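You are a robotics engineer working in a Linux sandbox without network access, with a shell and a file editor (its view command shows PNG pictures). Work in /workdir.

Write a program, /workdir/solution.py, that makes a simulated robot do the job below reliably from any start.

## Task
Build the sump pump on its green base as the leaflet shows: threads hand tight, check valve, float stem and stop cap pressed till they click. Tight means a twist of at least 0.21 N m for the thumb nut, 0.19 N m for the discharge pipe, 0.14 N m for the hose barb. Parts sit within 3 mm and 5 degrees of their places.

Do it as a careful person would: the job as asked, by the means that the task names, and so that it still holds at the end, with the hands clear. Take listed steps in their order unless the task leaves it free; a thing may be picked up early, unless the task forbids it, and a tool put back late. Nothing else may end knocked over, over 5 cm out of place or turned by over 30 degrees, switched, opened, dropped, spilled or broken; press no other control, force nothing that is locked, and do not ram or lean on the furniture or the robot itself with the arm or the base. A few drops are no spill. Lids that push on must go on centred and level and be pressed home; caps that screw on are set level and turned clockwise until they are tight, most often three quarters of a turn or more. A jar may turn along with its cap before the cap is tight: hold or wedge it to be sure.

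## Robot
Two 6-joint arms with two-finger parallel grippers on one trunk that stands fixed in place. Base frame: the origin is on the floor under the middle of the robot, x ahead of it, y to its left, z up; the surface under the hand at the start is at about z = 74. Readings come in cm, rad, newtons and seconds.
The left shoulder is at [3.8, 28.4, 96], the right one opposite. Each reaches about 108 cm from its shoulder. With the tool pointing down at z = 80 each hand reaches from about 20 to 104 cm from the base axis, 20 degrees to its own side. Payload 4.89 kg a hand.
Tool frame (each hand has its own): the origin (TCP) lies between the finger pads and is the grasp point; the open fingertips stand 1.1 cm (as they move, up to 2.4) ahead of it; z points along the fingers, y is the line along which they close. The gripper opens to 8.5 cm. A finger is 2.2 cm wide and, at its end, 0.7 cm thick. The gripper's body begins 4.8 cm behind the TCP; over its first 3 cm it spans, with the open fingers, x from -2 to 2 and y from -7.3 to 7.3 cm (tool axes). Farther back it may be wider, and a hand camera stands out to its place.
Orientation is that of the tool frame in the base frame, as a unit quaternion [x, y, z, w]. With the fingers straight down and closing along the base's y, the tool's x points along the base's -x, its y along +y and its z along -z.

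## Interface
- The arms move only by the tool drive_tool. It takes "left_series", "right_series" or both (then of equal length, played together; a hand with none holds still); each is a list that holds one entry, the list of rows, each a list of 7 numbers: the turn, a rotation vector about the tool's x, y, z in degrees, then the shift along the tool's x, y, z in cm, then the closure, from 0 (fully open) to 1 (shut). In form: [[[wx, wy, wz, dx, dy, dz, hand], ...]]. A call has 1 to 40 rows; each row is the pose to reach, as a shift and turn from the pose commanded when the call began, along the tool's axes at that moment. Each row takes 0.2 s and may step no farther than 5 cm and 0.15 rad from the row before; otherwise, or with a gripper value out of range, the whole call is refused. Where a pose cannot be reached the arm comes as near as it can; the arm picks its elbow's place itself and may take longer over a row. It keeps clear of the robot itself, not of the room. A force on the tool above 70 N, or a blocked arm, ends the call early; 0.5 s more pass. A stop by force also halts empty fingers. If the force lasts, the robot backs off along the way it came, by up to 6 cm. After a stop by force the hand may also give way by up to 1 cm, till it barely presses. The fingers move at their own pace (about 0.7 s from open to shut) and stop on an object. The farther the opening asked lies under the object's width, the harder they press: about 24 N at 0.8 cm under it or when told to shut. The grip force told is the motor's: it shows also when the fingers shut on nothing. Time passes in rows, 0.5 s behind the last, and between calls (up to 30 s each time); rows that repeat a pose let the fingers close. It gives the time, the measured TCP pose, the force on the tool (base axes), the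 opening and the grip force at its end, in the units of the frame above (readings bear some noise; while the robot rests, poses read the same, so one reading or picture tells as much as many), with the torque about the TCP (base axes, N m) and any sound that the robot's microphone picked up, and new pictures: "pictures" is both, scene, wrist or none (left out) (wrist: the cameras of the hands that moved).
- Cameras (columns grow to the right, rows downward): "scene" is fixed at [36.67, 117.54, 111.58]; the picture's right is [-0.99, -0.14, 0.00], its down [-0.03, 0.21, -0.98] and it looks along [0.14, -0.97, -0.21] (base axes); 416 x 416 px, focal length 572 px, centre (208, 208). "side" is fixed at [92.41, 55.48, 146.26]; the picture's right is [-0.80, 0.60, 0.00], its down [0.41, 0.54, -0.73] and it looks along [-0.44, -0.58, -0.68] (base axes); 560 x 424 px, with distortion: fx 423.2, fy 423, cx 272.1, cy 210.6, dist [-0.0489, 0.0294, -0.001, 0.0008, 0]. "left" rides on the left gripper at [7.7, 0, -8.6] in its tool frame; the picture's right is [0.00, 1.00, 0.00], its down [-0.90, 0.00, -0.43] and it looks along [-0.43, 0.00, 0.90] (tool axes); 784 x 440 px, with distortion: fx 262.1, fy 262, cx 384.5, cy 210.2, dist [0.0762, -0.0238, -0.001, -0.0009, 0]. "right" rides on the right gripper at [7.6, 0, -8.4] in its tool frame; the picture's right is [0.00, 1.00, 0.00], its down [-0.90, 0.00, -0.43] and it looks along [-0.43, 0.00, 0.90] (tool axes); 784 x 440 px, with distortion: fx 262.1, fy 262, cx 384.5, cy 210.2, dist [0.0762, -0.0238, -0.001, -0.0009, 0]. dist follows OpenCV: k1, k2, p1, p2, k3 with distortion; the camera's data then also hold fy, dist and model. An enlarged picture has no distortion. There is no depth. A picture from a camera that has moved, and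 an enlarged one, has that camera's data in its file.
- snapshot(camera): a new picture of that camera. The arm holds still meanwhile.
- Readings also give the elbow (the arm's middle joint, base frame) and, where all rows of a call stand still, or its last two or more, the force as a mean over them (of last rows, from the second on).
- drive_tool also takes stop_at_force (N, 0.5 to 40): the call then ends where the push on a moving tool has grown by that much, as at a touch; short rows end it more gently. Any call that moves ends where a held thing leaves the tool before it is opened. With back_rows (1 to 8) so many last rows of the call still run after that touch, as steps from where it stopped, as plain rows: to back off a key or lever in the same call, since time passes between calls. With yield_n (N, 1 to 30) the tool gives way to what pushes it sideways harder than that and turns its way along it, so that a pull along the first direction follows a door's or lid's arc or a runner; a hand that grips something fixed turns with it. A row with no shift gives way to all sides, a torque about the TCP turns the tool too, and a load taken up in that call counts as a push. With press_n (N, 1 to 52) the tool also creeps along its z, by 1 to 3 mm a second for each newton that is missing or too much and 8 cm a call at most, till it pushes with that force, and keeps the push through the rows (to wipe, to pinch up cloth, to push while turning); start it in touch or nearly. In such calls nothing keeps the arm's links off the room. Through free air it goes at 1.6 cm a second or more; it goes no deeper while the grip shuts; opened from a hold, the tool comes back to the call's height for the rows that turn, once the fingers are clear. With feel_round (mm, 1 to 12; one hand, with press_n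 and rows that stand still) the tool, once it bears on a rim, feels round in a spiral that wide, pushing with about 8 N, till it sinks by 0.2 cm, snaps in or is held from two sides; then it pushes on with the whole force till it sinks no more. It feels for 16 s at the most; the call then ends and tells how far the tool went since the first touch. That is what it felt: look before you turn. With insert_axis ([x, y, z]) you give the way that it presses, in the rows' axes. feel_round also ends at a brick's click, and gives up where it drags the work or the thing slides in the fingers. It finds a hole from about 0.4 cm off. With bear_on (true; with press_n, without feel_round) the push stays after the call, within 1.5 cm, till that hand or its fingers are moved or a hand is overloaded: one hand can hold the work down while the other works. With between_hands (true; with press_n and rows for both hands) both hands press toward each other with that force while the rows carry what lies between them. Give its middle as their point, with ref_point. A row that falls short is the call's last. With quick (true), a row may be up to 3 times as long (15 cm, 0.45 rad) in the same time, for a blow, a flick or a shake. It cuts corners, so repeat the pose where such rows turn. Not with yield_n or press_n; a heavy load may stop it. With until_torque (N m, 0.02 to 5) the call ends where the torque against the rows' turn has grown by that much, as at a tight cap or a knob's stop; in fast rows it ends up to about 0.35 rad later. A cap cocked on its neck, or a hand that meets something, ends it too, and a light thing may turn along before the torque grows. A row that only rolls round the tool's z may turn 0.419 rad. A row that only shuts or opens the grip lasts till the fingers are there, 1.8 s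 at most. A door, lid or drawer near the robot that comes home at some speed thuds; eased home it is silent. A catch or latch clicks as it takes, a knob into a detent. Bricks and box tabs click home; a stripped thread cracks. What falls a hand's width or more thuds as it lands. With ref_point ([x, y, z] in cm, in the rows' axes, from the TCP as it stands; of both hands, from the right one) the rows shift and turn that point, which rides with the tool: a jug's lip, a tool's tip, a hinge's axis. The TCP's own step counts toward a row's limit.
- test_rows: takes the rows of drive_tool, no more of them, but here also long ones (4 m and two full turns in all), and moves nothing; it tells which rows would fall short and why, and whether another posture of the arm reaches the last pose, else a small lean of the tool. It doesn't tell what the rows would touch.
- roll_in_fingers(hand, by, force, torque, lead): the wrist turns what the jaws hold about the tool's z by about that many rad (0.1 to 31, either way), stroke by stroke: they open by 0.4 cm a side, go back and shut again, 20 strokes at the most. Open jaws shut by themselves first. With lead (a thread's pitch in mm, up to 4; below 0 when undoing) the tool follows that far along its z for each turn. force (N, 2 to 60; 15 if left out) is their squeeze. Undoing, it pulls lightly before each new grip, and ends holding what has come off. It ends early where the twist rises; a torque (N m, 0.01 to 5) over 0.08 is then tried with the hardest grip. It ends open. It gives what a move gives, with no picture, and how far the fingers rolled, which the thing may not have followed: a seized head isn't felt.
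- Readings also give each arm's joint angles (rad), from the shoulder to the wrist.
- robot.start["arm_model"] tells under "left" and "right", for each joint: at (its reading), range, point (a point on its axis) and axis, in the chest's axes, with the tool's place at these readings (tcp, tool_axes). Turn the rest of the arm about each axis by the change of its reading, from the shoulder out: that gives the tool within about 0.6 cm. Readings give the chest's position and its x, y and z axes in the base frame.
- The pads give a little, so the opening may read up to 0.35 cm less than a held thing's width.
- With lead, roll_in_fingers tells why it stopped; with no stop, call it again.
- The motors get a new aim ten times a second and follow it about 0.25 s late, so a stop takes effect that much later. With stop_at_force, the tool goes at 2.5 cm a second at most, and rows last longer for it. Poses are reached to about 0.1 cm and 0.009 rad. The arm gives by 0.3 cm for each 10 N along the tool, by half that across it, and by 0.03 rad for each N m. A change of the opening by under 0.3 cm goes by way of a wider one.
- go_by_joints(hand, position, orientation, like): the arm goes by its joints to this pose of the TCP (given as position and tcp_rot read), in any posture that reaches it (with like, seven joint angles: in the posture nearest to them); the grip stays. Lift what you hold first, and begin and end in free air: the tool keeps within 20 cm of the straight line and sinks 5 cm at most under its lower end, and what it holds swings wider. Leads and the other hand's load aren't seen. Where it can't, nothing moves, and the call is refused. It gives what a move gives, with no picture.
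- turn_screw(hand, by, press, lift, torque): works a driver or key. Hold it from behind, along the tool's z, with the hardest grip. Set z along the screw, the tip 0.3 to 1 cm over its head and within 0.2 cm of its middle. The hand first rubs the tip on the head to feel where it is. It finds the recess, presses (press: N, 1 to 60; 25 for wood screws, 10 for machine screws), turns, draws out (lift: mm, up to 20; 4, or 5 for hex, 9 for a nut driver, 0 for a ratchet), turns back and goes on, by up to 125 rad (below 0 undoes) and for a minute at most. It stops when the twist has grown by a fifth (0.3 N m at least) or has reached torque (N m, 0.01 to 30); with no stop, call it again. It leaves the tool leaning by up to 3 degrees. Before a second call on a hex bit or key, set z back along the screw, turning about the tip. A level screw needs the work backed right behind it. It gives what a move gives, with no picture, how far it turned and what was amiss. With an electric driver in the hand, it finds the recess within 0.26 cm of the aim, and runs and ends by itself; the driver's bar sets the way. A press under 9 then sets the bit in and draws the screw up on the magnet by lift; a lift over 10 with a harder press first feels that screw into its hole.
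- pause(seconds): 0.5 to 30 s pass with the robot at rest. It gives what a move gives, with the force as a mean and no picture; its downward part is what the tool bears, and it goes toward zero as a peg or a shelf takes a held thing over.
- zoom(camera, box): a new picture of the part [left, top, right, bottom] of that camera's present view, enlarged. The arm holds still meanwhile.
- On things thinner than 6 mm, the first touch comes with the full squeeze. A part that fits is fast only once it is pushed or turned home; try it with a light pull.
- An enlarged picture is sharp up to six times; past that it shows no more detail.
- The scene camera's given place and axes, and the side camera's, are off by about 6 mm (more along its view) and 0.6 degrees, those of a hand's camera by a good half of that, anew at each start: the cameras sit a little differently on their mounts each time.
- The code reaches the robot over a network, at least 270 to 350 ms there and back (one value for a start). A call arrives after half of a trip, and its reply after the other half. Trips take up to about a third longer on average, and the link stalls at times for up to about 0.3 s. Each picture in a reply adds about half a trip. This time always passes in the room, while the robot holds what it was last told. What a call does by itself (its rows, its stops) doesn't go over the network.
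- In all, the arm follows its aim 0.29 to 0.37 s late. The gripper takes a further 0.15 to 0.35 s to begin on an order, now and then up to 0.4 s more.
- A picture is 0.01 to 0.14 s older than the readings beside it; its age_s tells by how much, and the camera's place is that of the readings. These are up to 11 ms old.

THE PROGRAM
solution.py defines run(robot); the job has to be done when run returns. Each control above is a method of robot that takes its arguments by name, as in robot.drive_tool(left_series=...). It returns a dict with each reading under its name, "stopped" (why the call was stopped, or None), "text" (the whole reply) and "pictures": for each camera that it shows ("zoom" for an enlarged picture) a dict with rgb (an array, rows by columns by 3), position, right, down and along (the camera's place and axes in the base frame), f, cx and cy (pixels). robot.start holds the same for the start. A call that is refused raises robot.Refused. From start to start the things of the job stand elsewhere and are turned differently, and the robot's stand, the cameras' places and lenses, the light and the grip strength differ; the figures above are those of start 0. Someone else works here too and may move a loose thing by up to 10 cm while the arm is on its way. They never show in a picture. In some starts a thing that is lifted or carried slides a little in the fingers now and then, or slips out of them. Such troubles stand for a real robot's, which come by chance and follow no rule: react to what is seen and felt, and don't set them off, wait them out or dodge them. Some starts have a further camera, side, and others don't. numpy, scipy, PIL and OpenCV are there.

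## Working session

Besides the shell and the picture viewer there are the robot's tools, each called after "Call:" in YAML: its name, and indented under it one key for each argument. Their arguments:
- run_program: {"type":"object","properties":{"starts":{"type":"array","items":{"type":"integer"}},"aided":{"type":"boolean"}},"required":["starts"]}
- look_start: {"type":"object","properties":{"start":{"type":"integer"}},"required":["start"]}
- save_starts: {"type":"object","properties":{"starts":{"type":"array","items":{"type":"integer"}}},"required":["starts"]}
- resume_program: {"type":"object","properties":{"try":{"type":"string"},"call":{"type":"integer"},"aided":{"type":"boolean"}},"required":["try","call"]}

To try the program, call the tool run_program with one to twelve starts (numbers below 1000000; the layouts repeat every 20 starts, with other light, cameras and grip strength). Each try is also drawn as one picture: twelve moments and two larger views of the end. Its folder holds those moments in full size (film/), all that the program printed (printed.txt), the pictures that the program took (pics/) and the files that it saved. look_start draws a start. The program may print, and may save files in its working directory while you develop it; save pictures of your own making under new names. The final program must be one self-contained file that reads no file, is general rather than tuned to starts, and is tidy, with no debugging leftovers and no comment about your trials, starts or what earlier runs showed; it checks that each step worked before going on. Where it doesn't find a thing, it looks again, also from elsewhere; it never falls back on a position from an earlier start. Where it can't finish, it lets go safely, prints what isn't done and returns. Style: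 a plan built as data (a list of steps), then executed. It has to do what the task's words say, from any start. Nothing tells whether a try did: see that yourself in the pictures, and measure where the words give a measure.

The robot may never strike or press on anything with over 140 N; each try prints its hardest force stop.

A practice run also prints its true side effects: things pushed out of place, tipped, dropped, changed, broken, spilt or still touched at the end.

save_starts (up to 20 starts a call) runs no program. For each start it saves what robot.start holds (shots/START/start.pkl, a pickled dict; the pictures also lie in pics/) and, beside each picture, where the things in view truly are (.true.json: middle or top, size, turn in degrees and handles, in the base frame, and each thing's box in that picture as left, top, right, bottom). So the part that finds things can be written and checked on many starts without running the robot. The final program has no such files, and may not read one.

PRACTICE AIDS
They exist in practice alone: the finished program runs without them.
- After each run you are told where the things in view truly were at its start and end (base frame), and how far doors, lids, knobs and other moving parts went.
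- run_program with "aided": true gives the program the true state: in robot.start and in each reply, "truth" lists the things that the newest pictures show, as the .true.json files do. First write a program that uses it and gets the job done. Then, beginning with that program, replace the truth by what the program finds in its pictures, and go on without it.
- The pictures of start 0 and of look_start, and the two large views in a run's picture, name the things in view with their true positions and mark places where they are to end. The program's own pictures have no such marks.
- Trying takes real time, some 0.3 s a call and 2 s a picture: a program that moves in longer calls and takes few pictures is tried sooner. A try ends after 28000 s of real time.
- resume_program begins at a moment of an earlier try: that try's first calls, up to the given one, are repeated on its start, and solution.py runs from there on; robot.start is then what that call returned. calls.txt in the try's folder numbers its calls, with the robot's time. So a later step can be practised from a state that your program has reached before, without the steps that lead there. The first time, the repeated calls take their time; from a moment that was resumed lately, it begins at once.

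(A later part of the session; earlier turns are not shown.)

View /tmp/a.png

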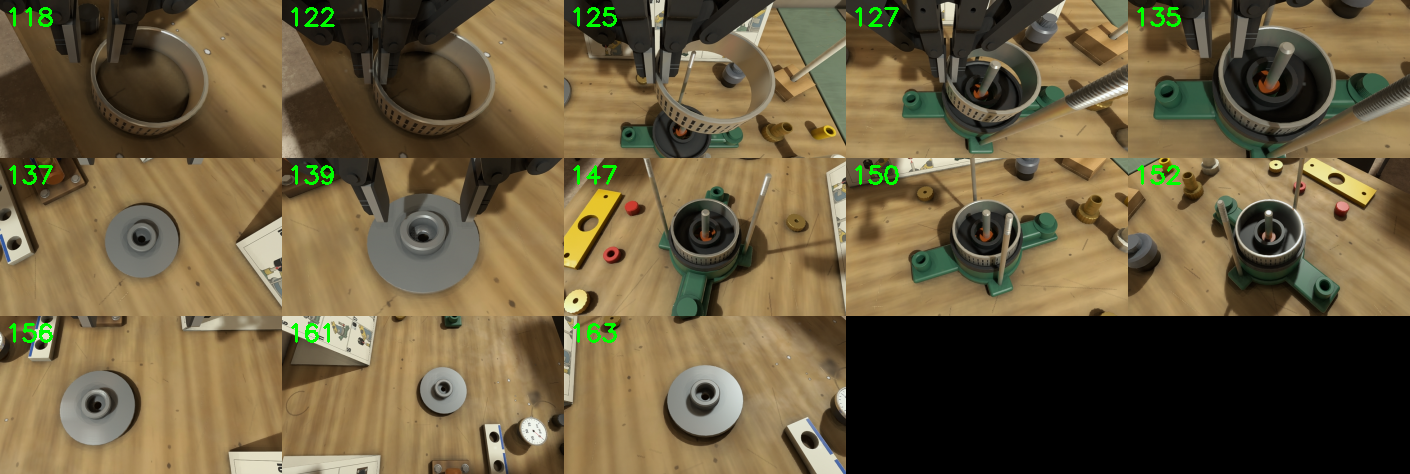

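Call:
run_program:
  starts: [93,94,95,96,97,98,99,100,101,102,104,105]

```text
start 93: the program ran to its end; ended at 1307 s after 570 calls; force stops 0; side effects: none; picture: runs/033_start93/film.png
truly, at the start (base frame, cm): thrust bush middle [49.6, 5.6, 74.4], turned 27.0 degrees; impeller middle [41.2, 10.6, 78.2], turned -81.0 degrees; inlet plate middle [57.5, 21.0, 75.3], turned -90.0 degrees; intake screen middle [42.8, 21.2, 75.4], turned 8.0 degrees; seal plate middle [71.0, 19.6, 75.4], turned -94.0 degrees; shaft seal middle [77.1, -16.7, 74.6], turned 73.0 degrees; pump motor middle [42.9, -19.7, 79.0], turned 7.0 degrees; pump yoke middle [40.7, -5.7, 74.5], turned 0.0 degrees; float spacer middle [71.2, -24.5, 75.5], turned 161.0 degrees; float middle [39.0, -30.4, 76.5], turned -35.0 degrees; thumb nut middle [51.1, -15.6, 74.7], turned 89.0 degrees; thumb nut middle [47.4, -3.7, 74.7], turned -62.0 degrees; discharge pipe middle [56.8, -24.9, 78.2], turned -175.0 degrees; check valve middle [51.4, -33.6, 77.0], turned -68.0 degrees; hose barb middle [64.9, -24.2, 76.5], turned 63.0 degrees; float stem middle [69.6, -32.6, 82.3], turned -86.0 degrees
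truly, at the end (base frame, cm): thrust bush middle [62.4, -4.5, 75.8], turned 13.0 degrees; impeller middle [62.5, -4.5, 80.4], turned -97.0 degrees; inlet plate middle [62.5, -4.5, 78.8], turned -120.0 degrees; intake screen middle [62.5, -4.4, 80.2], turned -40.0 degrees; seal plate middle [62.6, -4.4, 82.3], turned -110.0 degrees; shaft seal middle [62.5, -4.4, 82.9], turned 89.0 degrees; pump motor middle [62.6, -4.5, 87.3], turned -90.0 degrees; pump yoke middle [62.6, -4.4, 90.3], turned -90.0 degrees; float spacer middle [62.5, 5.3, 78.9], turned 172.0 degrees; float middle [62.4, 5.3, 82.9], turned -6.0 degrees; thumb nut middle [68.5, -4.5, 91.5], turned -121.0 degrees; thumb nut middle [56.5, -4.5, 91.5], turned -51.0 degrees; discharge pipe middle [62.5, -14.3, 81.7], turned -172.0 degrees; check valve middle [62.5, -14.3, 86.9], turned -39.0 degrees; hose barb middle [62.5, -14.3, 91.2], turned 77.0 degrees; float stem middle [62.5, 5.3, 82.9], turned -41.0 degrees
Trouble with the seal plate: the seal plate was not where it had been
The pump is built.

start 94: the program ran to its end; ended at 1215 s after 529 calls; force stops 0; side effects: none; picture: runs/033_start94/film.png
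truly, at the start (base frame, cm): thrust bush middle [49.6, 2.1, 74.4], turned -45.0 degrees; impeller middle [43.7, 13.7, 78.2], turned -81.0 degrees; inlet plate middle [56.1, 27.9, 75.3], turned -89.0 degrees; intake screen middle [42.1, 25.8, 75.4], turned -95.0 degrees; seal plate middle [71.1, 26.2, 75.4], turned -71.0 degrees; shaft seal middle [56.8, 19.4, 74.6], turned 137.0 degrees; pump motor middle [46.8, -19.0, 79.0], turned -70.0 degrees; pump yoke middle [41.6, -1.3, 74.5], turned -1.0 degrees; float spacer middle [83.2, -17.7, 75.5], turned 50.0 degrees; float middle [35.8, -27.0, 76.5], turned 20.0 degrees; thumb nut middle [66.9, -16.1, 74.7], turned -162.0 degrees; thumb nut middle [74.3, 6.0, 74.7], turned 171.0 degrees; discharge pipe middle [56.7, -16.8, 78.2], turned 79.0 degrees; check valve middle [53.9, -29.2, 77.0], turned -125.0 degrees; hose barb middle [75.1, -10.3, 76.5], turned -11.0 degrees; float stem middle [64.1, -28.3, 82.3], turned -93.0 degrees
truly, at the end (base frame, cm): thrust bush middle [62.5, 0.5, 75.8], turned -30.0 degrees; impeller middle [62.5, 0.5, 80.4], turned -96.0 degrees; inlet plate middle [62.5, 0.5, 78.8], turned -104.0 degrees; intake screen middle [62.5, 0.5, 80.2], turned -140.0 degrees; seal plate middle [62.5, 0.5, 82.3], turned -101.0 degrees; shaft seal middle [62.5, 0.4, 82.9], turned 114.0 degrees; pump motor middle [62.5, 0.5, 87.3], turned -91.0 degrees; pump yoke middle [62.5, 0.5, 90.3], turned -90.0 degrees; float spacer middle [62.5, 10.3, 78.9], turned 80.0 degrees; float middle [62.5, 10.2, 82.9], turned 49.0 degrees; thumb nut middle [68.5, 0.5, 91.5], turned 169.0 degrees; thumb nut middle [56.5, 0.5, 91.5], turned 2.0 degrees; discharge pipe middle [62.5, -9.3, 81.7], turned 94.0 degrees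; check valve middle [62.5, -9.3, 86.9], turned -96.0 degrees; hose barb middle [62.5, -9.3, 91.2], turned 5.0 degrees; float stem middle [62.5, 10.3, 82.9], turned -63.0 degrees
The pump is built.

start 95: the program ran to its end; ended at 1243 s after 554 calls; force stops 0; side effects: none; picture: runs/033_start95/film.png
truly, at the start (base frame, cm): thrust bush middle [70.0, 6.3, 74.4], turned 170.0 degrees; impeller middle [42.6, 10.1, 78.2], turned -73.0 degrees; inlet plate middle [51.3, 22.1, 75.3], turned -84.0 degrees; intake screen middle [38.3, 21.8, 75.4], turned 163.0 degrees; seal plate middle [65.2, 18.8, 75.4], turned -92.0 degrees; shaft seal middle [50.3, 12.5, 74.6], turned -48.0 degrees; pump motor middle [38.5, -19.9, 79.0], turned -87.0 degrees; pump yoke middle [38.5, -3.6, 74.5], turned 6.0 degrees; float spacer middle [47.8, -34.0, 75.5], turned -69.0 degrees; float middle [36.0, -29.9, 76.5], turned -77.0 degrees; thumb nut middle [46.2, -1.2, 74.7], turned 138.0 degrees; thumb nut middle [49.1, -21.9, 74.7], turned -11.0 degrees; discharge pipe middle [70.8, -20.0, 78.2], turned 16.0 degrees; check valve middle [57.2, -23.1, 77.0], turned 149.0 degrees; hose barb middle [70.0, -8.8, 76.5], turned 27.0 degrees; float stem middle [65.4, -28.6, 82.3], turned -92.0 degrees
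truly, at the end (base frame, cm): thrust bush middle [57.5, -4.5, 75.8], turned 170.0 degrees; impeller middle [57.5, -4.5, 80.4], turned -84.0 degrees; inlet plate middle [57.5, -4.6, 78.8], turned -113.0 degrees; intake screen middle [57.5, -4.5, 80.2], turned -151.0 degrees; seal plate middle [57.5, -4.4, 82.3], turned -120.0 degrees; shaft seal middle [57.5, -4.5, 82.9], turned -58.0 degrees; pump motor middle [57.5, -4.5, 87.3], turned -89.0 degrees; pump yoke middle [57.5, -4.5, 90.3], turned -90.0 degrees; float spacer middle [57.5, 5.3, 78.9], turned -17.0 degrees; float middle [57.5, 5.2, 82.9], turned -32.0 degrees; thumb nut middle [51.5, -4.5, 91.5], turned -169.0 degrees; thumb nut middle [63.5, -4.5, 91.5], turned -91.0 degrees; discharge pipe middle [57.5, -14.3, 81.7], turned 38.0 degrees; check valve middle [57.5, -14.3, 86.9], turned 134.0 degrees; hose barb middle [57.5, -14.3, 91.2], turned 27.0 degrees; float stem middle [57.5, 5.3, 82.9], turned -61.0 degrees
Trouble with the impeller: the impeller was not where it had been
The pump is built.

start 96: the program ran to its end; ended at 1377 s after 590 calls; force stops 0; side effects: none; picture: runs/033_start96/film.png
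truly, at the start (base frame, cm): thrust bush middle [61.0, 28.8, 74.4], turned -40.0 degrees; impeller middle [39.7, 23.8, 78.2], turned 170.0 degrees; inlet plate middle [59.6, 37.9, 75.3], turned -89.0 degrees; intake screen middle [42.8, 36.9, 75.4], turned -88.0 degrees; seal plate middle [71.7, 29.6, 75.4], turned -90.0 degrees; shaft seal middle [37.1, -4.5, 74.6], turned 72.0 degrees; pump motor middle [49.0, -6.9, 79.0], turned -89.0 degrees; pump yoke middle [42.0, 10.5, 74.5], turned 0.0 degrees; float spacer middle [74.1, 0.3, 75.5], turned -90.0 degrees; float middle [44.2, -16.5, 76.5], turned 163.0 degrees; thumb nut middle [49.6, 11.9, 74.7], turned -93.0 degrees; thumb nut middle [58.7, -4.7, 74.7], turned -25.0 degrees; discharge pipe middle [51.1, 23.6, 78.2], turned -75.0 degrees; check valve middle [53.1, -18.1, 77.0], turned -33.0 degrees; hose barb middle [75.2, -8.5, 76.5], turned -35.0 degrees; float stem middle [65.0, -13.3, 82.3], turned -71.0 degrees
truly, at the end (base frame, cm): thrust bush middle [62.5, 10.5, 75.8], turned -26.0 degrees; impeller middle [62.4, 10.5, 80.4], turned 155.0 degrees; inlet plate middle [62.5, 10.5, 78.8], turned -104.0 degrees; intake screen middle [62.5, 10.5, 80.2], turned -146.0 degrees; seal plate middle [62.4, 10.5, 82.3], turned -120.0 degrees; shaft seal middle [62.4, 10.5, 82.9], turned 88.0 degrees; pump motor middle [62.5, 10.6, 87.3], turned -89.0 degrees; pump yoke middle [62.5, 10.5, 90.3], turned 90.0 degrees; float spacer middle [62.5, 20.3, 78.9], turned -87.0 degrees; float middle [62.5, 20.2, 82.9], turned -165.0 degrees; thumb nut middle [56.5, 10.5, 91.5], turned 125.0 degrees; thumb nut middle [68.5, 10.5, 91.5], turned -106.0 degrees; discharge pipe middle [62.4, 0.7, 81.7], turned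 -105.0 degrees; check valve middle [62.5, 0.7, 86.9], turned -19.0 degrees; hose barb middle [62.5, 0.7, 91.2], turned -115.0 degrees; float stem middle [62.5, 20.3, 82.9], turned -41.0 degrees
Trouble with the hose barb: the hose barb slipped out of the fingers
The pump is built.

start 97: the program ran to its end; ended at 1158 s after 507 calls; force stops 0; side effects: none; picture: runs/033_start97/film.png
truly, at the start (base frame, cm): thrust bush middle [53.0, 12.0, 74.4], turned 18.0 degrees; impeller middle [40.7, 8.6, 78.2], turned 76.0 degrees; inlet plate middle [52.8, 21.4, 75.3], turned -91.0 degrees; intake screen middle [39.0, 21.8, 75.4], turned -100.0 degrees; seal plate middle [66.1, 19.4, 75.4], turned -99.0 degrees; shaft seal middle [44.6, -8.7, 74.6], turned -4.0 degrees; pump motor middle [35.5, -20.9, 79.0], turned 9.0 degrees; pump yoke middle [37.8, -5.1, 74.5], turned 1.0 degrees; float spacer middle [71.8, -2.6, 75.5], turned 157.0 degrees; float middle [38.5, -31.3, 76.5], turned -52.0 degrees; thumb nut middle [67.2, -20.4, 74.7], turned -51.0 degrees; thumb nut middle [43.7, -19.6, 74.7], turned 105.0 degrees; discharge pipe middle [51.1, -20.3, 78.2], turned -170.0 degrees; check valve middle [77.8, -29.3, 77.0], turned -125.0 degrees; hose barb middle [70.5, -9.0, 76.5], turned -71.0 degrees; float stem middle [61.2, -29.5, 82.3], turned -80.0 degrees
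truly, at the end (base frame, cm): thrust bush middle [57.5, -4.6, 75.8], turned -12.0 degrees; impeller middle [57.5, -4.5, 80.4], turned 61.0 degrees; inlet plate middle [57.5, -4.5, 78.8], turned -121.0 degrees; intake screen middle [57.5, -4.4, 80.2], turned -41.0 degrees; seal plate middle [57.5, -4.5, 82.3], turned -130.0 degrees; shaft seal middle [57.5, -4.6, 82.9], turned -9.0 degrees; pump motor middle [57.5, -4.5, 87.3], turned -89.0 degrees; pump yoke middle [57.5, -4.5, 90.3], turned -90.0 degrees; float spacer middle [57.5, 5.3, 78.9], turned 131.0 degrees; float middle [57.6, 5.3, 82.9], turned -8.0 degrees; thumb nut middle [63.5, -4.5, 91.5], turned -136.0 degrees; thumb nut middle [51.5, -4.5, 91.5], turned 154.0 degrees; discharge pipe middle [57.5, -14.3, 81.7], turned -154.0 degrees; check valve middle [57.5, -14.3, 86.9], turned -110.0 degrees; hose barb middle [57.4, -14.3, 91.2], turned -72.0 degrees; float stem middle [57.5, 5.3, 82.9], turned -34.0 degrees
The pump is built.

start 98: the program ran to its end; ended at 1318 s after 568 calls; force stops 0; side effects: none; picture: runs/033_start98/film.png
truly, at the start (base frame, cm): thrust bush middle [64.4, 21.3, 74.4], turned 112.0 degrees; impeller middle [55.3, 20.4, 78.2], turned -97.0 degrees; inlet plate middle [69.1, 30.9, 75.3], turned -85.0 degrees; intake screen middle [53.2, 30.7, 75.4], turned -177.0 degrees; seal plate middle [82.8, 29.3, 75.4], turned -74.0 degrees; shaft seal middle [60.5, 8.4, 74.6], turned -3.0 degrees; pump motor middle [52.8, -8.2, 79.0], turned 178.0 degrees; pump yoke middle [51.3, 7.3, 74.5], turned 1.0 degrees; float spacer middle [89.3, 7.9, 75.5], turned 30.0 degrees; float middle [59.4, -27.1, 76.5], turned 151.0 degrees; thumb nut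 middle [57.7, 1.5, 74.7], turned 0.0 degrees; thumb nut middle [83.4, 14.4, 74.7], turned -96.0 degrees; discharge pipe middle [73.5, -12.3, 78.2], turned 171.0 degrees; check valve middle [52.9, -16.8, 77.0], turned -101.0 degrees; hose barb middle [73.1, -22.0, 76.5], turned -36.0 degrees; float stem middle [85.0, -13.6, 82.3], turned -68.0 degrees
truly, at the end (base frame, cm): thrust bush middle [72.5, 5.4, 75.8], turned 113.0 degrees; impeller middle [72.5, 5.5, 80.4], turned -114.0 degrees; inlet plate middle [72.5, 5.5, 78.8], turned -115.0 degrees; intake screen middle [72.5, 5.5, 80.2], turned 138.0 degrees; seal plate middle [72.5, 5.5, 82.3], turned -104.0 degrees; shaft seal middle [72.5, 5.5, 82.9], turned 15.0 degrees; pump motor middle [72.4, 5.4, 87.3], turned -90.0 degrees; pump yoke middle [72.5, 5.5, 90.3], turned 90.0 degrees; float spacer middle [72.4, 15.3, 78.9], turned 0.0 degrees; float middle [72.5, 15.2, 82.9], turned -180.0 degrees; thumb nut middle [66.5, 5.5, 91.5], turned 35.0 degrees; thumb nut middle [78.5, 5.5, 91.5], turned 113.0 degrees; discharge pipe middle [72.5, -4.3, 81.7], turned -169.0 degrees; check valve middle [72.5, -4.3, 86.9], turned -86.0 degrees; hose barb middle [72.5, -4.3, 91.2], turned -19.0 degrees; float stem middle [72.5, 15.3, 82.9], turned -37.0 degrees
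Trouble with the impeller: the impeller was not where it had been
Trouble with the stop cap: the stop cap slipped out of the fingers
The pump is built.

start 99: the program ran to its end; ended at 824 s after 363 calls; force stops 0; side effects: none; picture: runs/033_start99/film.png
truly, at the start (base frame, cm): thrust bush middle [59.9, 18.3, 74.4], turned 163.0 degrees; impeller middle [47.5, 14.5, 78.2], turned 8.0 degrees; inlet plate middle [62.0, 27.6, 75.3], turned -92.0 degrees; intake screen middle [49.8, 26.5, 75.4], turned 178.0 degrees; seal plate middle [75.6, 24.6, 75.4], turned -102.0 degrees; shaft seal middle [56.3, 8.8, 74.6], turned 51.0 degrees; pump motor middle [50.4, -15.9, 79.0], turned -106.0 degrees; pump yoke middle [46.8, 0.4, 74.5], turned 14.0 degrees; float spacer middle [50.0, -26.9, 75.5], turned -98.0 degrees; float middle [42.4, -27.8, 76.5], turned -128.0 degrees; thumb nut middle [78.9, -0.8, 74.7], turned 144.0 degrees; thumb nut middle [56.8, -3.9, 74.7], turned -161.0 degrees; discharge pipe middle [60.5, -22.7, 78.2], turned -42.0 degrees; check valve middle [58.9, -29.9, 77.0], turned -109.0 degrees; hose barb middle [75.1, -15.8, 76.5], turned -50.0 degrees; float stem middle [72.1, -25.0, 82.3], turned -128.0 degrees
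truly, at the end (base frame, cm): thrust bush middle [67.4, 0.5, 75.8], turned 148.0 degrees; impeller middle [67.5, 0.5, 80.4], turned -8.0 degrees; inlet plate middle [67.5, 0.6, 78.8], turned -138.0 degrees; intake screen middle [67.5, 0.5, 80.2], turned 133.0 degrees; seal plate middle [67.5, 0.5, 82.3], turned -132.0 degrees; shaft seal middle [67.4, 0.5, 82.9], turned 42.0 degrees; pump motor middle [67.5, 0.5, 87.3], turned -90.0 degrees; pump yoke middle [67.4, 0.6, 90.3], turned -90.0 degrees; float spacer middle [50.0, -26.9, 75.5], turned -98.0 degrees; float middle [42.4, -27.8, 76.5], turned -128.0 degrees; thumb nut middle [73.5, 0.5, 91.5], turned -54.0 degrees; thumb nut middle [61.5, 0.5, 91.5], turned -146.0 degrees; discharge pipe middle [67.4, -9.3, 82.2], turned -124.0 degrees; check valve middle [58.9, -29.9, 77.0], turned -109.0 degrees; hose barb middle [75.1, -15.8, 76.5], turned -50.0 degrees; float stem middle [72.1, -25.0, 82.3], turned -128.0 degrees
Stopped: row 1 steps farther than a row can; nothing moved
Not done: screw the discharge pipe, click the check valve, screw the hose barb, tighten the hose barb, click the float stem, set the float spacer, set the float, click the stop cap

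start 100: the program ran to its end; ended at 1179 s after 517 calls; force stops 0; side effects: none; picture: runs/033_start100/film.png
truly, at the start (base frame, cm): thrust bush middle [67.7, 16.4, 74.4], turned -15.0 degrees; impeller middle [49.4, 16.8, 78.2], turned -104.0 degrees; inlet plate middle [63.1, 27.2, 75.3], turned -83.0 degrees; intake screen middle [48.6, 27.2, 75.4], turned -88.0 degrees; seal plate middle [77.2, 20.9, 75.4], turned -3.0 degrees; shaft seal middle [79.6, 5.6, 74.6], turned 17.0 degrees; pump motor middle [49.9, -13.0, 79.0], turned 177.0 degrees; pump yoke middle [46.2, 1.5, 74.5], turned -8.0 degrees; float spacer middle [54.3, -5.4, 75.5], turned -157.0 degrees; float middle [45.0, -26.4, 76.5], turned 81.0 degrees; thumb nut middle [54.6, 4.4, 74.7], turned -58.0 degrees; thumb nut middle [79.2, -0.7, 74.7], turned 118.0 degrees; discharge pipe middle [60.1, -19.5, 78.2], turned -71.0 degrees; check valve middle [53.0, -22.6, 77.0], turned -70.0 degrees; hose barb middle [76.0, -17.6, 76.5], turned 3.0 degrees; float stem middle [73.1, -25.1, 82.3], turned -74.0 degrees
truly, at the end (base frame, cm): thrust bush middle [67.5, 0.4, 75.8], turned -29.0 degrees; impeller middle [67.5, 0.5, 80.4], turned -119.0 degrees; inlet plate middle [67.5, 0.6, 78.8], turned -112.0 degrees; intake screen middle [67.4, 0.5, 80.2], turned -146.0 degrees; seal plate middle [67.4, 0.4, 82.3], turned -28.0 degrees; shaft seal middle [67.5, 0.4, 82.9], turned -28.0 degrees; pump motor middle [67.5, 0.4, 87.3], turned -93.0 degrees; pump yoke middle [67.6, 0.5, 90.3], turned -90.0 degrees; float spacer middle [67.5, 10.3, 78.9], turned -162.0 degrees; float middle [67.6, 10.3, 82.9], turned 110.0 degrees; thumb nut middle [61.5, 0.5, 91.5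], turned -1.0 degrees; thumb nut middle [73.5, 0.5, 91.5], turned 9.0 degrees; discharge pipe middle [67.5, -9.3, 81.7], turned -52.0 degrees; check valve middle [67.5, -9.3, 86.9], turned -56.0 degrees; hose barb middle [67.5, -9.3, 91.2], turned -87.0 degrees; float stem middle [67.5, 10.3, 82.9], turned -44.0 degrees
The pump is built.

start 101: the program ran to its end; ended at 1185 s after 507 calls; force stops 0; side effects: none; picture: runs/033_start101/film.png
truly, at the start (base frame, cm): thrust bush middle [52.8, 11.1, 74.4], turned -99.0 degrees; impeller middle [43.0, 9.7, 78.2], turned 0.0 degrees; inlet plate middle [58.7, 21.1, 75.3], turned -83.0 degrees; intake screen middle [44.0, 22.2, 75.4], turned -17.0 degrees; seal plate middle [71.9, 14.9, 75.4], turned -90.0 degrees; shaft seal middle [49.4, -7.4, 74.6], turned -64.0 degrees; pump motor middle [41.6, -17.1, 79.0], turned -94.0 degrees; pump yoke middle [40.5, -3.2, 74.5], turned 160.0 degrees; float spacer middle [65.2, -19.3, 75.5], turned 61.0 degrees; float middle [42.7, -27.0, 76.5], turned -84.0 degrees; thumb nut middle [73.5, -1.1, 74.7], turned 3.0 degrees; thumb nut middle [52.3, -33.2, 74.7], turned -81.0 degrees; discharge pipe middle [56.8, -25.5, 78.2], turned -85.0 degrees; check valve middle [50.0, -27.2, 77.0], turned -94.0 degrees; hose barb middle [75.9, -20.7, 76.5], turned 113.0 degrees; float stem middle [64.7, -27.1, 82.3], turned -79.0 degrees
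truly, at the end (base frame, cm): thrust bush middle [62.6, -4.5, 75.8], turned -116.0 degrees; impeller middle [62.5, -4.5, 80.4], turned -15.0 degrees; inlet plate middle [62.5, -4.4, 78.8], turned -114.0 degrees; intake screen middle [62.5, -4.5, 80.2], turned -76.0 degrees; seal plate middle [62.5, -4.5, 82.3], turned -119.0 degrees; shaft seal middle [62.5, -4.5, 82.9], turned 25.0 degrees; pump motor middle [62.5, -4.4, 87.3], turned -89.0 degrees; pump yoke middle [62.5, -4.5, 90.3], turned 90.0 degrees; float spacer middle [62.5, 5.3, 78.9], turned 121.0 degrees; float middle [62.5, 5.3, 82.9], turned -52.0 degrees; thumb nut middle [56.5, -4.5, 91.5], turned 48.0 degrees; thumb nut middle [68.5, -4.5, 91.5], turned -60.0 degrees; discharge pipe middle [62.5, -14.3, 81.7], turned -81.0 degrees; check valve middle [62.5, -14.3, 86.9], turned -50.0 degrees; hose barb middle [62.5, -14.3, 91.2], turned 128.0 degrees; float stem middle [62.5, 5.3, 82.9], turned -49.0 degrees
The pump is built.

start 102: the program ran to its end; ended at 1336 s after 571 calls; force stops 0; side effects: none; picture: runs/033_start102/film.png
truly, at the start (base frame, cm): thrust bush middle [34.7, 7.9, 74.4], turned -111.0 degrees; impeller middle [36.8, 20.5, 78.2], turned -92.0 degrees; inlet plate middle [51.0, 30.7, 75.3], turned -92.0 degrees; intake screen middle [38.0, 30.4, 75.4], turned -93.0 degrees; seal plate middle [66.4, 33.7, 75.4], turned 149.0 degrees; shaft seal middle [51.0, -22.9, 74.6], turned -80.0 degrees; pump motor middle [35.5, -9.2, 79.0], turned 89.0 degrees; pump yoke middle [43.4, 4.9, 74.5], turned -13.0 degrees; float spacer middle [44.5, -14.4, 75.5], turned 64.0 degrees; float middle [41.9, -22.7, 76.5], turned 35.0 degrees; thumb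 nut middle [60.4, -14.3, 74.7], turned -28.0 degrees; thumb nut middle [69.6, 12.6, 74.7], turned 22.0 degrees; discharge pipe middle [72.6, -15.3, 78.2], turned 178.0 degrees; check valve middle [53.1, -12.4, 77.0], turned -65.0 degrees; hose barb middle [46.0, -8.0, 76.5], turned 8.0 degrees; float stem middle [65.1, -22.7, 82.3], turned -94.0 degrees
truly, at the end (base frame, cm): thrust bush middle [57.5, 5.5, 75.8], turned 172.0 degrees; impeller middle [57.5, 5.4, 80.4], turned -106.0 degrees; inlet plate middle [57.5, 5.5, 78.8], turned -122.0 degrees; intake screen middle [57.5, 5.5, 80.2], turned -48.0 degrees; seal plate middle [57.5, 5.5, 82.3], turned 149.0 degrees; shaft seal middle [57.5, 5.4, 82.9], turned -68.0 degrees; pump motor middle [57.5, 5.5, 87.3], turned -91.0 degrees; pump yoke middle [57.5, 5.4, 90.3], turned -91.0 degrees; float spacer middle [57.5, 15.2, 78.9], turned 81.0 degrees; float middle [57.5, 15.3, 82.9], turned 67.0 degrees; thumb nut middle [63.5, 5.5, 91.5], turned -48.0 degrees; thumb nut middle [51.5, 5.5, 91.5], turned -20.0 degrees; discharge pipe middle [57.5, -4.3, 81.7], turned -161.0 degrees; check valve middle [57.5, -4.3, 86.9], turned -36.0 degrees; hose barb middle [57.5, -4.3, 91.2], turned 7.0 degrees; float stem middle [57.5, 15.3, 82.9], turned -64.0 degrees
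Trouble with the thrust bush: the thrust bush was not where it had been
The pump is built.

start 104: the program ran to its end; ended at 1225 s after 542 calls; force stops 0; side effects: none; picture: runs/033_start104/film.png
truly, at the start (base frame, cm): thrust bush middle [49.7, 11.3, 74.4], turned -108.0 degrees; impeller middle [42.1, 19.3, 78.2], turned -97.0 degrees; inlet plate middle [58.7, 31.5, 75.3], turned -89.0 degrees; intake screen middle [45.1, 31.9, 75.4], turned -97.0 degrees; seal plate middle [72.5, 31.5, 75.4], turned 171.0 degrees; shaft seal middle [75.3, -5.3, 74.6], turned 179.0 degrees; pump motor middle [42.4, -8.5, 79.0], turned 88.0 degrees; pump yoke middle [42.0, 5.5, 74.5], turned 0.0 degrees; float spacer middle [63.2, -11.4, 75.5], turned 74.0 degrees; float middle [43.5, -27.1, 76.5], turned 163.0 degrees; thumb nut middle [49.8, 4.4, 74.7], turned -31.0 degrees; thumb nut middle [40.7, -19.1, 74.7], turned 93.0 degrees; discharge pipe middle [75.0, 15.5, 78.2], turned 27.0 degrees; check valve middle [56.1, -16.9, 77.0], turned -139.0 degrees; hose barb middle [68.9, -14.6, 76.5], turned 41.0 degrees; float stem middle [77.8, -22.1, 82.3], turned -101.0 degrees
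truly, at the end (base frame, cm): thrust bush middle [62.5, 5.5, 75.8], turned -108.0 degrees; impeller middle [62.5, 5.5, 80.4], turned -112.0 degrees; inlet plate middle [62.5, 5.5, 78.8], turned -119.0 degrees; intake screen middle [62.5, 5.5, 80.2], turned -157.0 degrees; seal plate middle [62.5, 5.5, 82.3], turned 143.0 degrees; shaft seal middle [62.5, 5.4, 82.9], turned -180.0 degrees; pump motor middle [62.5, 5.5, 87.3], turned -91.0 degrees; pump yoke middle [62.5, 5.5, 90.3], turned 90.0 degrees; float spacer middle [62.5, 15.3, 78.9], turned 58.0 degrees; float middle [62.5, 15.2, 82.9], turned -165.0 degrees; thumb nut middle [56.5, 5.5, 91.5], turned -1.0 degrees; thumb nut middle [68.5, 5.5, 91.5], turned -37.0 degrees; discharge pipe middle [62.5, -4.3, 81.7], turned 0.0 degrees; check valve middle [62.5, -4.3, 86.9], turned -125.0 degrees; hose barb middle [62.5, -4.3, 91.2], turned 55.0 degrees; float stem middle [62.5, 15.3, 82.9], turned -70.0 degrees
The pump is built.

start 105: the program ran to its end; ended at 1201 s after 529 calls; force stops 0; side effects: none; picture: runs/033_start105/film.png
truly, at the start (base frame, cm): thrust bush middle [53.2, 21.0, 74.4], turned -164.0 degrees; impeller middle [37.5, 16.5, 78.2], turned 98.0 degrees; inlet plate middle [56.1, 32.0, 75.3], turned -104.0 degrees; intake screen middle [36.5, 31.9, 75.4], turned -90.0 degrees; seal plate middle [71.2, 27.7, 75.4], turned -90.0 degrees; shaft seal middle [69.4, -0.4, 74.6], turned -126.0 degrees; pump motor middle [37.1, -13.4, 79.0], turned 83.0 degrees; pump yoke middle [38.5, 1.7, 74.5], turned -23.0 degrees; float spacer middle [67.2, -13.0, 75.5], turned 10.0 degrees; float middle [36.1, -27.3, 76.5], turned 149.0 degrees; thumb nut middle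 [47.2, 6.0, 74.7], turned 102.0 degrees; thumb nut middle [69.0, -7.8, 74.7], turned -21.0 degrees; discharge pipe middle [51.0, -22.2, 78.2], turned -105.0 degrees; check valve middle [55.5, -14.6, 77.0], turned -91.0 degrees; hose barb middle [47.8, -11.1, 76.5], turned -159.0 degrees; float stem middle [63.8, -22.1, 82.3], turned -88.0 degrees
truly, at the end (base frame, cm): thrust bush middle [57.5, 5.5, 75.8], turned 167.0 degrees; impeller middle [57.5, 5.5, 80.4], turned 83.0 degrees; inlet plate middle [57.4, 5.5, 78.8], turned -134.0 degrees; intake screen middle [57.4, 5.5, 80.2], turned -27.0 degrees; seal plate middle [57.5, 5.6, 82.3], turned -120.0 degrees; shaft seal middle [57.5, 5.6, 82.9], turned -155.0 degrees; pump motor middle [57.5, 5.6, 87.3], turned -87.0 degrees; pump yoke middle [57.5, 5.5, 90.3], turned -90.0 degrees; float spacer middle [57.5, 15.3, 78.9], turned 48.0 degrees; float middle [57.4, 15.4, 82.9], turned 180.0 degrees; thumb nut middle [51.5, 5.5, 91.5], turned 155.0 degrees; thumb nut middle [63.5, 5.5, 91.5], turned -111.0 degrees; discharge pipe middle [57.5, -4.3, 81.7], turned -89.0 degrees; check valve middle [57.5, -4.3, 86.9], turned -46.0 degrees; hose barb middle [57.5, -4.3, 91.2], turned -159.0 degrees; float stem middle [57.5, 15.3, 82.9], turned -57.0 degrees
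The pump is built.
```

```bash
cd /workdir; cp solution.py dev/solution_033.py; ls runs | tail -15; tail -30 runs/033_start99/calls.txt | cut -c1-400; cat runs/033_start99/printed.txt | tail -20
```

```text
030_start92
031_start78
032_start78
033_start100
033_start101
033_start102
033_start104
033_start105
033_start93
033_start94
033_start95
033_start96
033_start97
033_start98
033_start99
333 764.7 s drive_tool
334 766.2 s drive_tool
335 767.8 s drive_tool
336 769.4 s drive_tool
337 771.2 s drive_tool
338 772.8 s drive_tool
339 774.3 s drive_tool
340 775.9 s drive_tool
341 778.3 s drive_tool
342 780.9 s drive_tool
343 782.7 s drive_tool
344 784.3 s drive_tool
345 790.1 s drive_tool
346 792.9 s drive_tool
347 793.2 s zoom
348 795.6 s drive_tool
349 795.9 s zoom
350 799.5 s drive_tool
351 800.9 s drive_tool
352 802.6 s drive_tool
353 803.0 s zoom
354 806.9 s drive_tool
355 807.2 s zoom
356 809.2 s drive_tool
357 810.5 s drive_tool
358 811.9 s drive_tool
359 813.8 s drive_tool
360 817.5 s drive_tool
361 819.4 s drive_tool
362 824.1 s drive_tool
Stopped: row 1 steps farther than a row can; nothing moved
Not done: screw the discharge pipe, click the check valve, screw the hose barb, tighten the hose barb, click the float stem, set the float spacer, set the float, click the stop cap
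```

```bash
cd /workdir; cat src/e_arm.py
```

```text
# ---------------------------------------------------------------------------------------------
# The arms
# ---------------------------------------------------------------------------------------------

OPEN = 8.5
DOWN = np.diag([-1.0, 1.0, -1.0])


class Trouble(Exception):
    """Something did not go as it should."""


class Lost(Trouble):
    """A search all over the bench has not brought the part to light."""


def pointing_down(place, yaw):
    return upright(place, yaw) * Pose(R=DOWN)


def tip_lead(gap):
    """How far the fingertips stand ahead of the TCP at this opening."""
    return np.sqrt(5.7 ** 2 - (gap / 2 - 0.55) ** 2) - 3.28


@cache
def hand(gap, camera=False):
    """The gripper at this opening, in the tool frame."""
    y, tip = gap / 2, tip_lead(gap)
    finger = [((-1.1, y, tip - 3.75), (1.1, y + 0.72, tip)),
              ((-1.1, y, tip - 3.75), (1.1, y + 1.4, tip - 0.6)),
              ((-1.45, y, tip - 4.3), (1.45, y + 1.8, tip - 3.7)),
              ((-1.45, y / 2, tip - 5.4), (1.45, min(y + 3.4, 7.4), tip - 4.2)),
              ((-1.45, 0, tip - 7.0), (1.45, min(y + 4.6, 7.4), tip - 5.4)),
              ((-1.45, 0, -9.3), (1.45, 6.3 + y / 4, tip - 7.0))]
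    fixed = [((-2.0, -4.2, -10.0), (2.0, 4.2, -4.8)), ((-5.4, -1.6, -11.8), (-3.0, 1.6, -8.2)),
             *[((-a, -b, -19.0), (a, b, -10.0)) for a, b in ((3.7, 1.4), (2.8, 2.8), (1.4, 3.7))],
             *[((3.3, -1.3, -12.5), (9.6, 1.3, -8.2))] * camera]
    return Kind("hand", [Slab(np.multiply(a, (1, s, 1)), np.multiply(b, (1, s, 1))) for a, b in finger for s in (-1, 1)]
                + [Slab(a, b) for a, b in fixed])


class Arm:
    """One arm with its gripper and its camera."""

    def __init__(self, robot, side, sounds):
        self.robot, self.side, self.sounds = robot, side, sounds
        self.sign = 1 if side == "left" else -1
        model = robot.start["arm_model"][side]
        joint = np.array(model["point"])
        across = np.array(model["axis"][1])
        self.shoulder = joint[0] + robot.start["chest position"]
        self.inset = abs((joint[6] - joint[0]) @ across)
        self.links = sum(np.linalg.norm(np.cross(joint[b] - joint[a], across)) for a, b in ((1, 3), (3, 4)))
        self.wrist = np.linalg.norm((joint[6] - joint[5])[:2]), joint[5][2] - model["tcp"][2]
        self.opening = OPEN             # the gap asked of the fingers
        self.frame = Pose()             # takes this arm's readings into the frame that both arms share
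        self.bias = np.zeros(3)         # by how much the tool's place as the camera has it differs from the reading
        self.mount = np.zeros(6)        # error of the camera's mount
        self.wood = None                # colour of the bench in this camera
        self.load = None                # the thing in the fingers, with its pose in the tool frame
        self.lens = robot.start["pictures"][side]
        self.read(robot.start)
        self.aim = self.tool            # the pose last commanded, from which rows count
        self.eye = self.tool.inv() * View(self.lens, self.frame, self.mount).told

    def read(self, reply):
        self.reply = reply
        self.tool = self.frame * Pose(self.get("position") + self.bias, Rot.from_quat(self.get("tcp_rot")).as_matrix())
        self.gap = self.get("finger_gap")
        self.sounds += [sound for sound in ("pop", "snap", "click") if sound in str(reply.get("heard"))]
        return reply

    def get(self, name):
        return self.reply.get(f"{self.side}_{name}")

    @property
    def carried(self):
        """The thing in the fingers, where it now is."""
        return Thing(self.load.kind, self.tool * self.load.pose)

    @property
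    def outline(self):
        """Points all over the hand and its load, in the tool frame."""
        return np.vstack([hand(self.gap, camera=True).points, *([self.load.points] if self.load else [])])

    def grips(self, kind):
        """Whether the fingers are as far apart as such a part would keep them."""
        return -0.45 < self.gap - kind.width < 0.3

    def heading(self, place):
        """The direction in which the arm points when its wrist is at that place."""
        x, y = (place - self.shoulder)[:2]
        return np.arctan2(y, x) + self.sign * np.arcsin(min(self.inset / np.hypot(x, y), 1))

    def wrist_at(self, pose):
        """The middles of the three housings of the wrist at that pose, from the tool back to the forearm."""
        outer = pose.t - self.wrist[1] * pose.R[:, 2]
        heading = self.heading(outer)
        across = np.array([-np.sin(heading), np.cos(heading), 0])
        middle = outer - self.wrist[0] * unit(np.cross(pose.R[:, 2], across))
        return np.array([outer, middle, middle + self.sign * self.inset * across])

    def limbs_at(self, pose):
        """Points along the axes of the wrist's housings and of the forearm at that pose."""
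        outer, middle, inner = self.wrist_at(pose)
        back = self.shoulder - inner
        bend = np.sqrt(max(self.links ** 2 - back @ back, 0)) * unit(np.cross(np.cross(back, UP), back))
        housings = (outer + 3 * pose.R[:, 2], outer), (outer, middle), (middle, inner)
        return np.vstack([np.linspace(a, b + 2.5 * unit(b - a), 5) for a, b in housings]
                         + [np.linspace(inner, inner + (back + bend) / 2, 9)])

    def roll(self, pose):
        """The turn of the last joint at that pose."""
        outer, middle, _ = self.wrist_at(pose)
        x, y, _ = (middle - outer) @ pose.R
        return np.arctan2(y, x)

    def slack(self, pose):
        """By how much the arm could still stretch at that pose."""
        return self.links - np.linalg.norm(self.wrist_at(pose)[2] - self.shoulder)

    def leeway(self, pose):
        """By how much the wrist could come nearer to the trunk or to the other shoulder at that pose."""
        wrist = self.wrist_at(pose)
        return min(wrist[:, 0].min() - 14, np.linalg.norm(wrist - self.shoulder * (1, -1, 1), axis=1).min() - 32)

    def within_reach(self, pose):
        """The pose, leant back about the foot of its load as far as the arm needs to reach it."""
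        pivot = pose(self.load.pose.t) if self.load else pose.t
        back = unit(np.cross(pose.t - self.shoulder, UP))
        for lean in np.arange(0, 0.6, 0.01):
            leant = pose.turned(lean * back, pivot)
            if self.slack(leant) > 0.7:
                break
        return leant

    def path(self, a, b, step):
        """Poses for rows from a to b that keep the last joint off its end and the arm within its reach."""
        turn = self.roll(b) + self.heading(b.t) - self.roll(a) - self.heading(a.t)
        turn += wrap(b.yaw - a.yaw - turn)
        lean = Rot.from_matrix(b.R @ a.turned(turn * UP, a.t).R.T).as_rotvec()
        n = 6 * (int(max(np.linalg.norm(b.t - a.t) / step, np.hypot(turn, np.linalg.norm(lean)) / 0.13)) + 1)
        fine = [self.within_reach(a.turned(s * turn * UP, a.t).turned(s * lean, a.t).shifted(s * (b.t - a.t)))
                for s in np.arange(1, n + 1) / n]
        poses = [a]
        for pose, after in zip(fine, fine[1:]):
            if np.linalg.norm(after.t - poses[-1].t) > step or after.angle_to(poses[-1]) > 0.135:
                poses.append(pose)
        return poses[1:] + fine[-1:]

    def play(self, rows, **options):
        """One call; a row is a shift and a turn in the tool's axes, and a gap. Returns why it stopped, or None."""
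        series = [[*np.degrees(row[3:6]).tolist(), *map(float, row[:3]), float(np.clip(1 - row[6] / OPEN, 0, 1))]
                  for row in rows]
        poses = [self.aim] + [self.aim.nudged(row) for row in rows]
        stopped = self.read(self.robot.drive_tool(**{f"{self.side}_series": [series]}, **options))["stopped"]
        self.aim = poses[-1]
        note("err", (self.tool.t - self.aim.t), np.degrees(Rot.from_matrix(self.tool.R @ self.aim.R.T).as_rotvec()))
        if "now the measured one" in self.reply["text"]:
            self.aim = self.tool
        elif stopped or "press_n" in options:
            last = Pose(self.tool.t, min(poses, key=lambda pose: np.linalg.norm(pose.t - self.tool.t)).R)
            self.aim = last.turned(wrap(self.tool.yaw - last.yaw) * UP, last.t)
        if self.load and ("left the tool" in str(stopped) or self.gap < self.load.kind.width - 0.7):
            lost, self.load = self.load, None
            raise Trouble(f"the {lost.kind.name} slipped out of the fingers")
        return stopped

    def drive(self, poses, **options):
        """Plays the poses as rows. Returns why it stopped, or None."""
        stopped = None
        while poses and not stopped:
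            steps = list(takewhile(lambda step: step.angle_to(Pose()) < 3, [self.aim.inv() * p for p in poses[:40]]))
            poses = poses[len(steps):]
            stopped = self.play([[*s.t, *Rot.from_matrix(s.R).as_rotvec(), self.opening] for s in steps], **options)
        return stopped

    def move(self, *goals, step=4.0, **options):
        """Goes through the goals on straight lines. Returns why it stopped, or None."""
        poses = [self.aim]
        for goal in goals:
            poses += self.path(poses[-1], goal, step)
        return self.drive(poses[1:] + poses[-1:], **options)

    def go(self, *goals, within=1.5, **options):
        """A move through free air, which nothing should stop. A clear miss is made good."""
        for _ in range(2):
            stopped = self.move(*goals, **options)
            if stopped:
                raise Trouble(f"the {self.side} arm was stopped: {stopped}")
            miss = np.linalg.norm(self.tool.t - self.aim.t)
            if miss < 0.45 and self.tool.angle_to(self.aim) < 0.02:
                break
            self.aim, goals = self.tool, goals[-1:]
        if miss > within:
            raise Trouble(f"the {self.side} arm does not get where it should")

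    def settle(self, goal):
        """Goes slowly to a goal close by, and corrects what the fingertips or the foot of the load miss it by."""
        point = self.load.pose.t if self.load else np.zeros(3)
        self.go(goal, step=0.5)
        for share in (0.8, 0.5, 0.3):
            miss = self.tool(point) - self.aim(point)
            lean = Rot.from_matrix(self.tool.R @ self.aim.R.T).as_rotvec()
            if np.linalg.norm(miss[:2]) < 0.07 and abs(miss[2]) < 0.12 and np.linalg.norm(lean) < 0.008:
                break
            self.aim = self.aim.turned(share * lean, self.aim(point)).shifted(share * miss)
            self.go(goal)

    def bear_down(self, force, rows, **options):
        """Pushes straight down with that force."""
        self.drive([self.aim] * rows, press_n=force, insert_axis=(-UP @ self.aim.R).tolist(), **options)

    def spin(self, angle, shift, rate=0.4, then=None, **options):
        """Rolls the hand about its own axis, and then sets the fingers to a gap. Returns why it stopped, or None."""
        end = np.array([*(shift @ self.aim.R), 0, 0, -angle])
        rows = [[*(share * end), self.opening] for share in np.linspace(0, 1, int(abs(angle) / rate) + 2)[1:]]
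        self.opening = self.opening if then is None else then
        return self.play(rows + [[*end, self.opening]], **options)

    def set_gap(self, gap):
        """Opens or shuts the fingers, and waits till they are there or press on something."""
        self.opening = gap
        for _ in range(3):
            before = self.gap
            self.drive([self.aim] * 2)
            if abs(self.gap - max(gap, 0)) < 0.25 or gap < before and self.get("finger_force") > 5:
                break

    def true_eye(self, views, mount):
        """Finds the camera's place on the hand from views with the hand turned in several ways."""
        self.mount = mount
        turns = np.vstack([np.c_[view.read_tool.R, np.eye(3)] for view in views] + [0.3 * np.eye(6)[2]])
        misses = np.concatenate([view.told.t - view.read_tool(self.eye.t) for view in views] + [[0]])
        change, bias = np.linalg.lstsq(turns, misses, rcond=None)[0].reshape(2, 3)
        note("eye", change, bias, misses - turns @ np.r_[change, bias])
        self.eye, self.bias, self.aim = self.eye.shifted(change), bias, self.aim.shifted(bias)
        self.read(self.reply)

    def picture(self, point, across):
        """An enlarged view of about so many cm round that point."""
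        height, width = self.lens["rgb"].shape[:2]
        p = (self.tool * self.eye.nudged(self.mount)).inv()(point)
        half = np.clip(self.lens["f"] * across / 2 / p[2], height / 12, height / 2) * np.array([width / height, 1])
        ray = p[:2] / p[2]
        k1, k2 = self.lens.get("dist", (0, 0))[:2]
        bent = ray * (1 + k1 * (ray @ ray) + k2 * (ray @ ray) ** 2)
        middle = np.clip(bent * self.lens["f"] + (self.lens["cx"], self.lens["cy"]), half, (width, height) - half)
        box = np.rint([*(middle - half), *(middle + half)]).astype(int).tolist()
        view = View(self.robot.zoom(camera=self.side, box=box)["pictures"]["zoom"], self.frame, self.mount)
        view.read_tool, self.tool = self.tool.shifted(-self.bias), view.told * self.eye.inv()
        self.bias = self.tool.t - view.read_tool.t
        view.blockers = [Thing(hand(self.gap), self.tool)]
        self.wood = view.wood = view.wood if self.wood is None else self.wood
        note_view(self, view)
        return view
```

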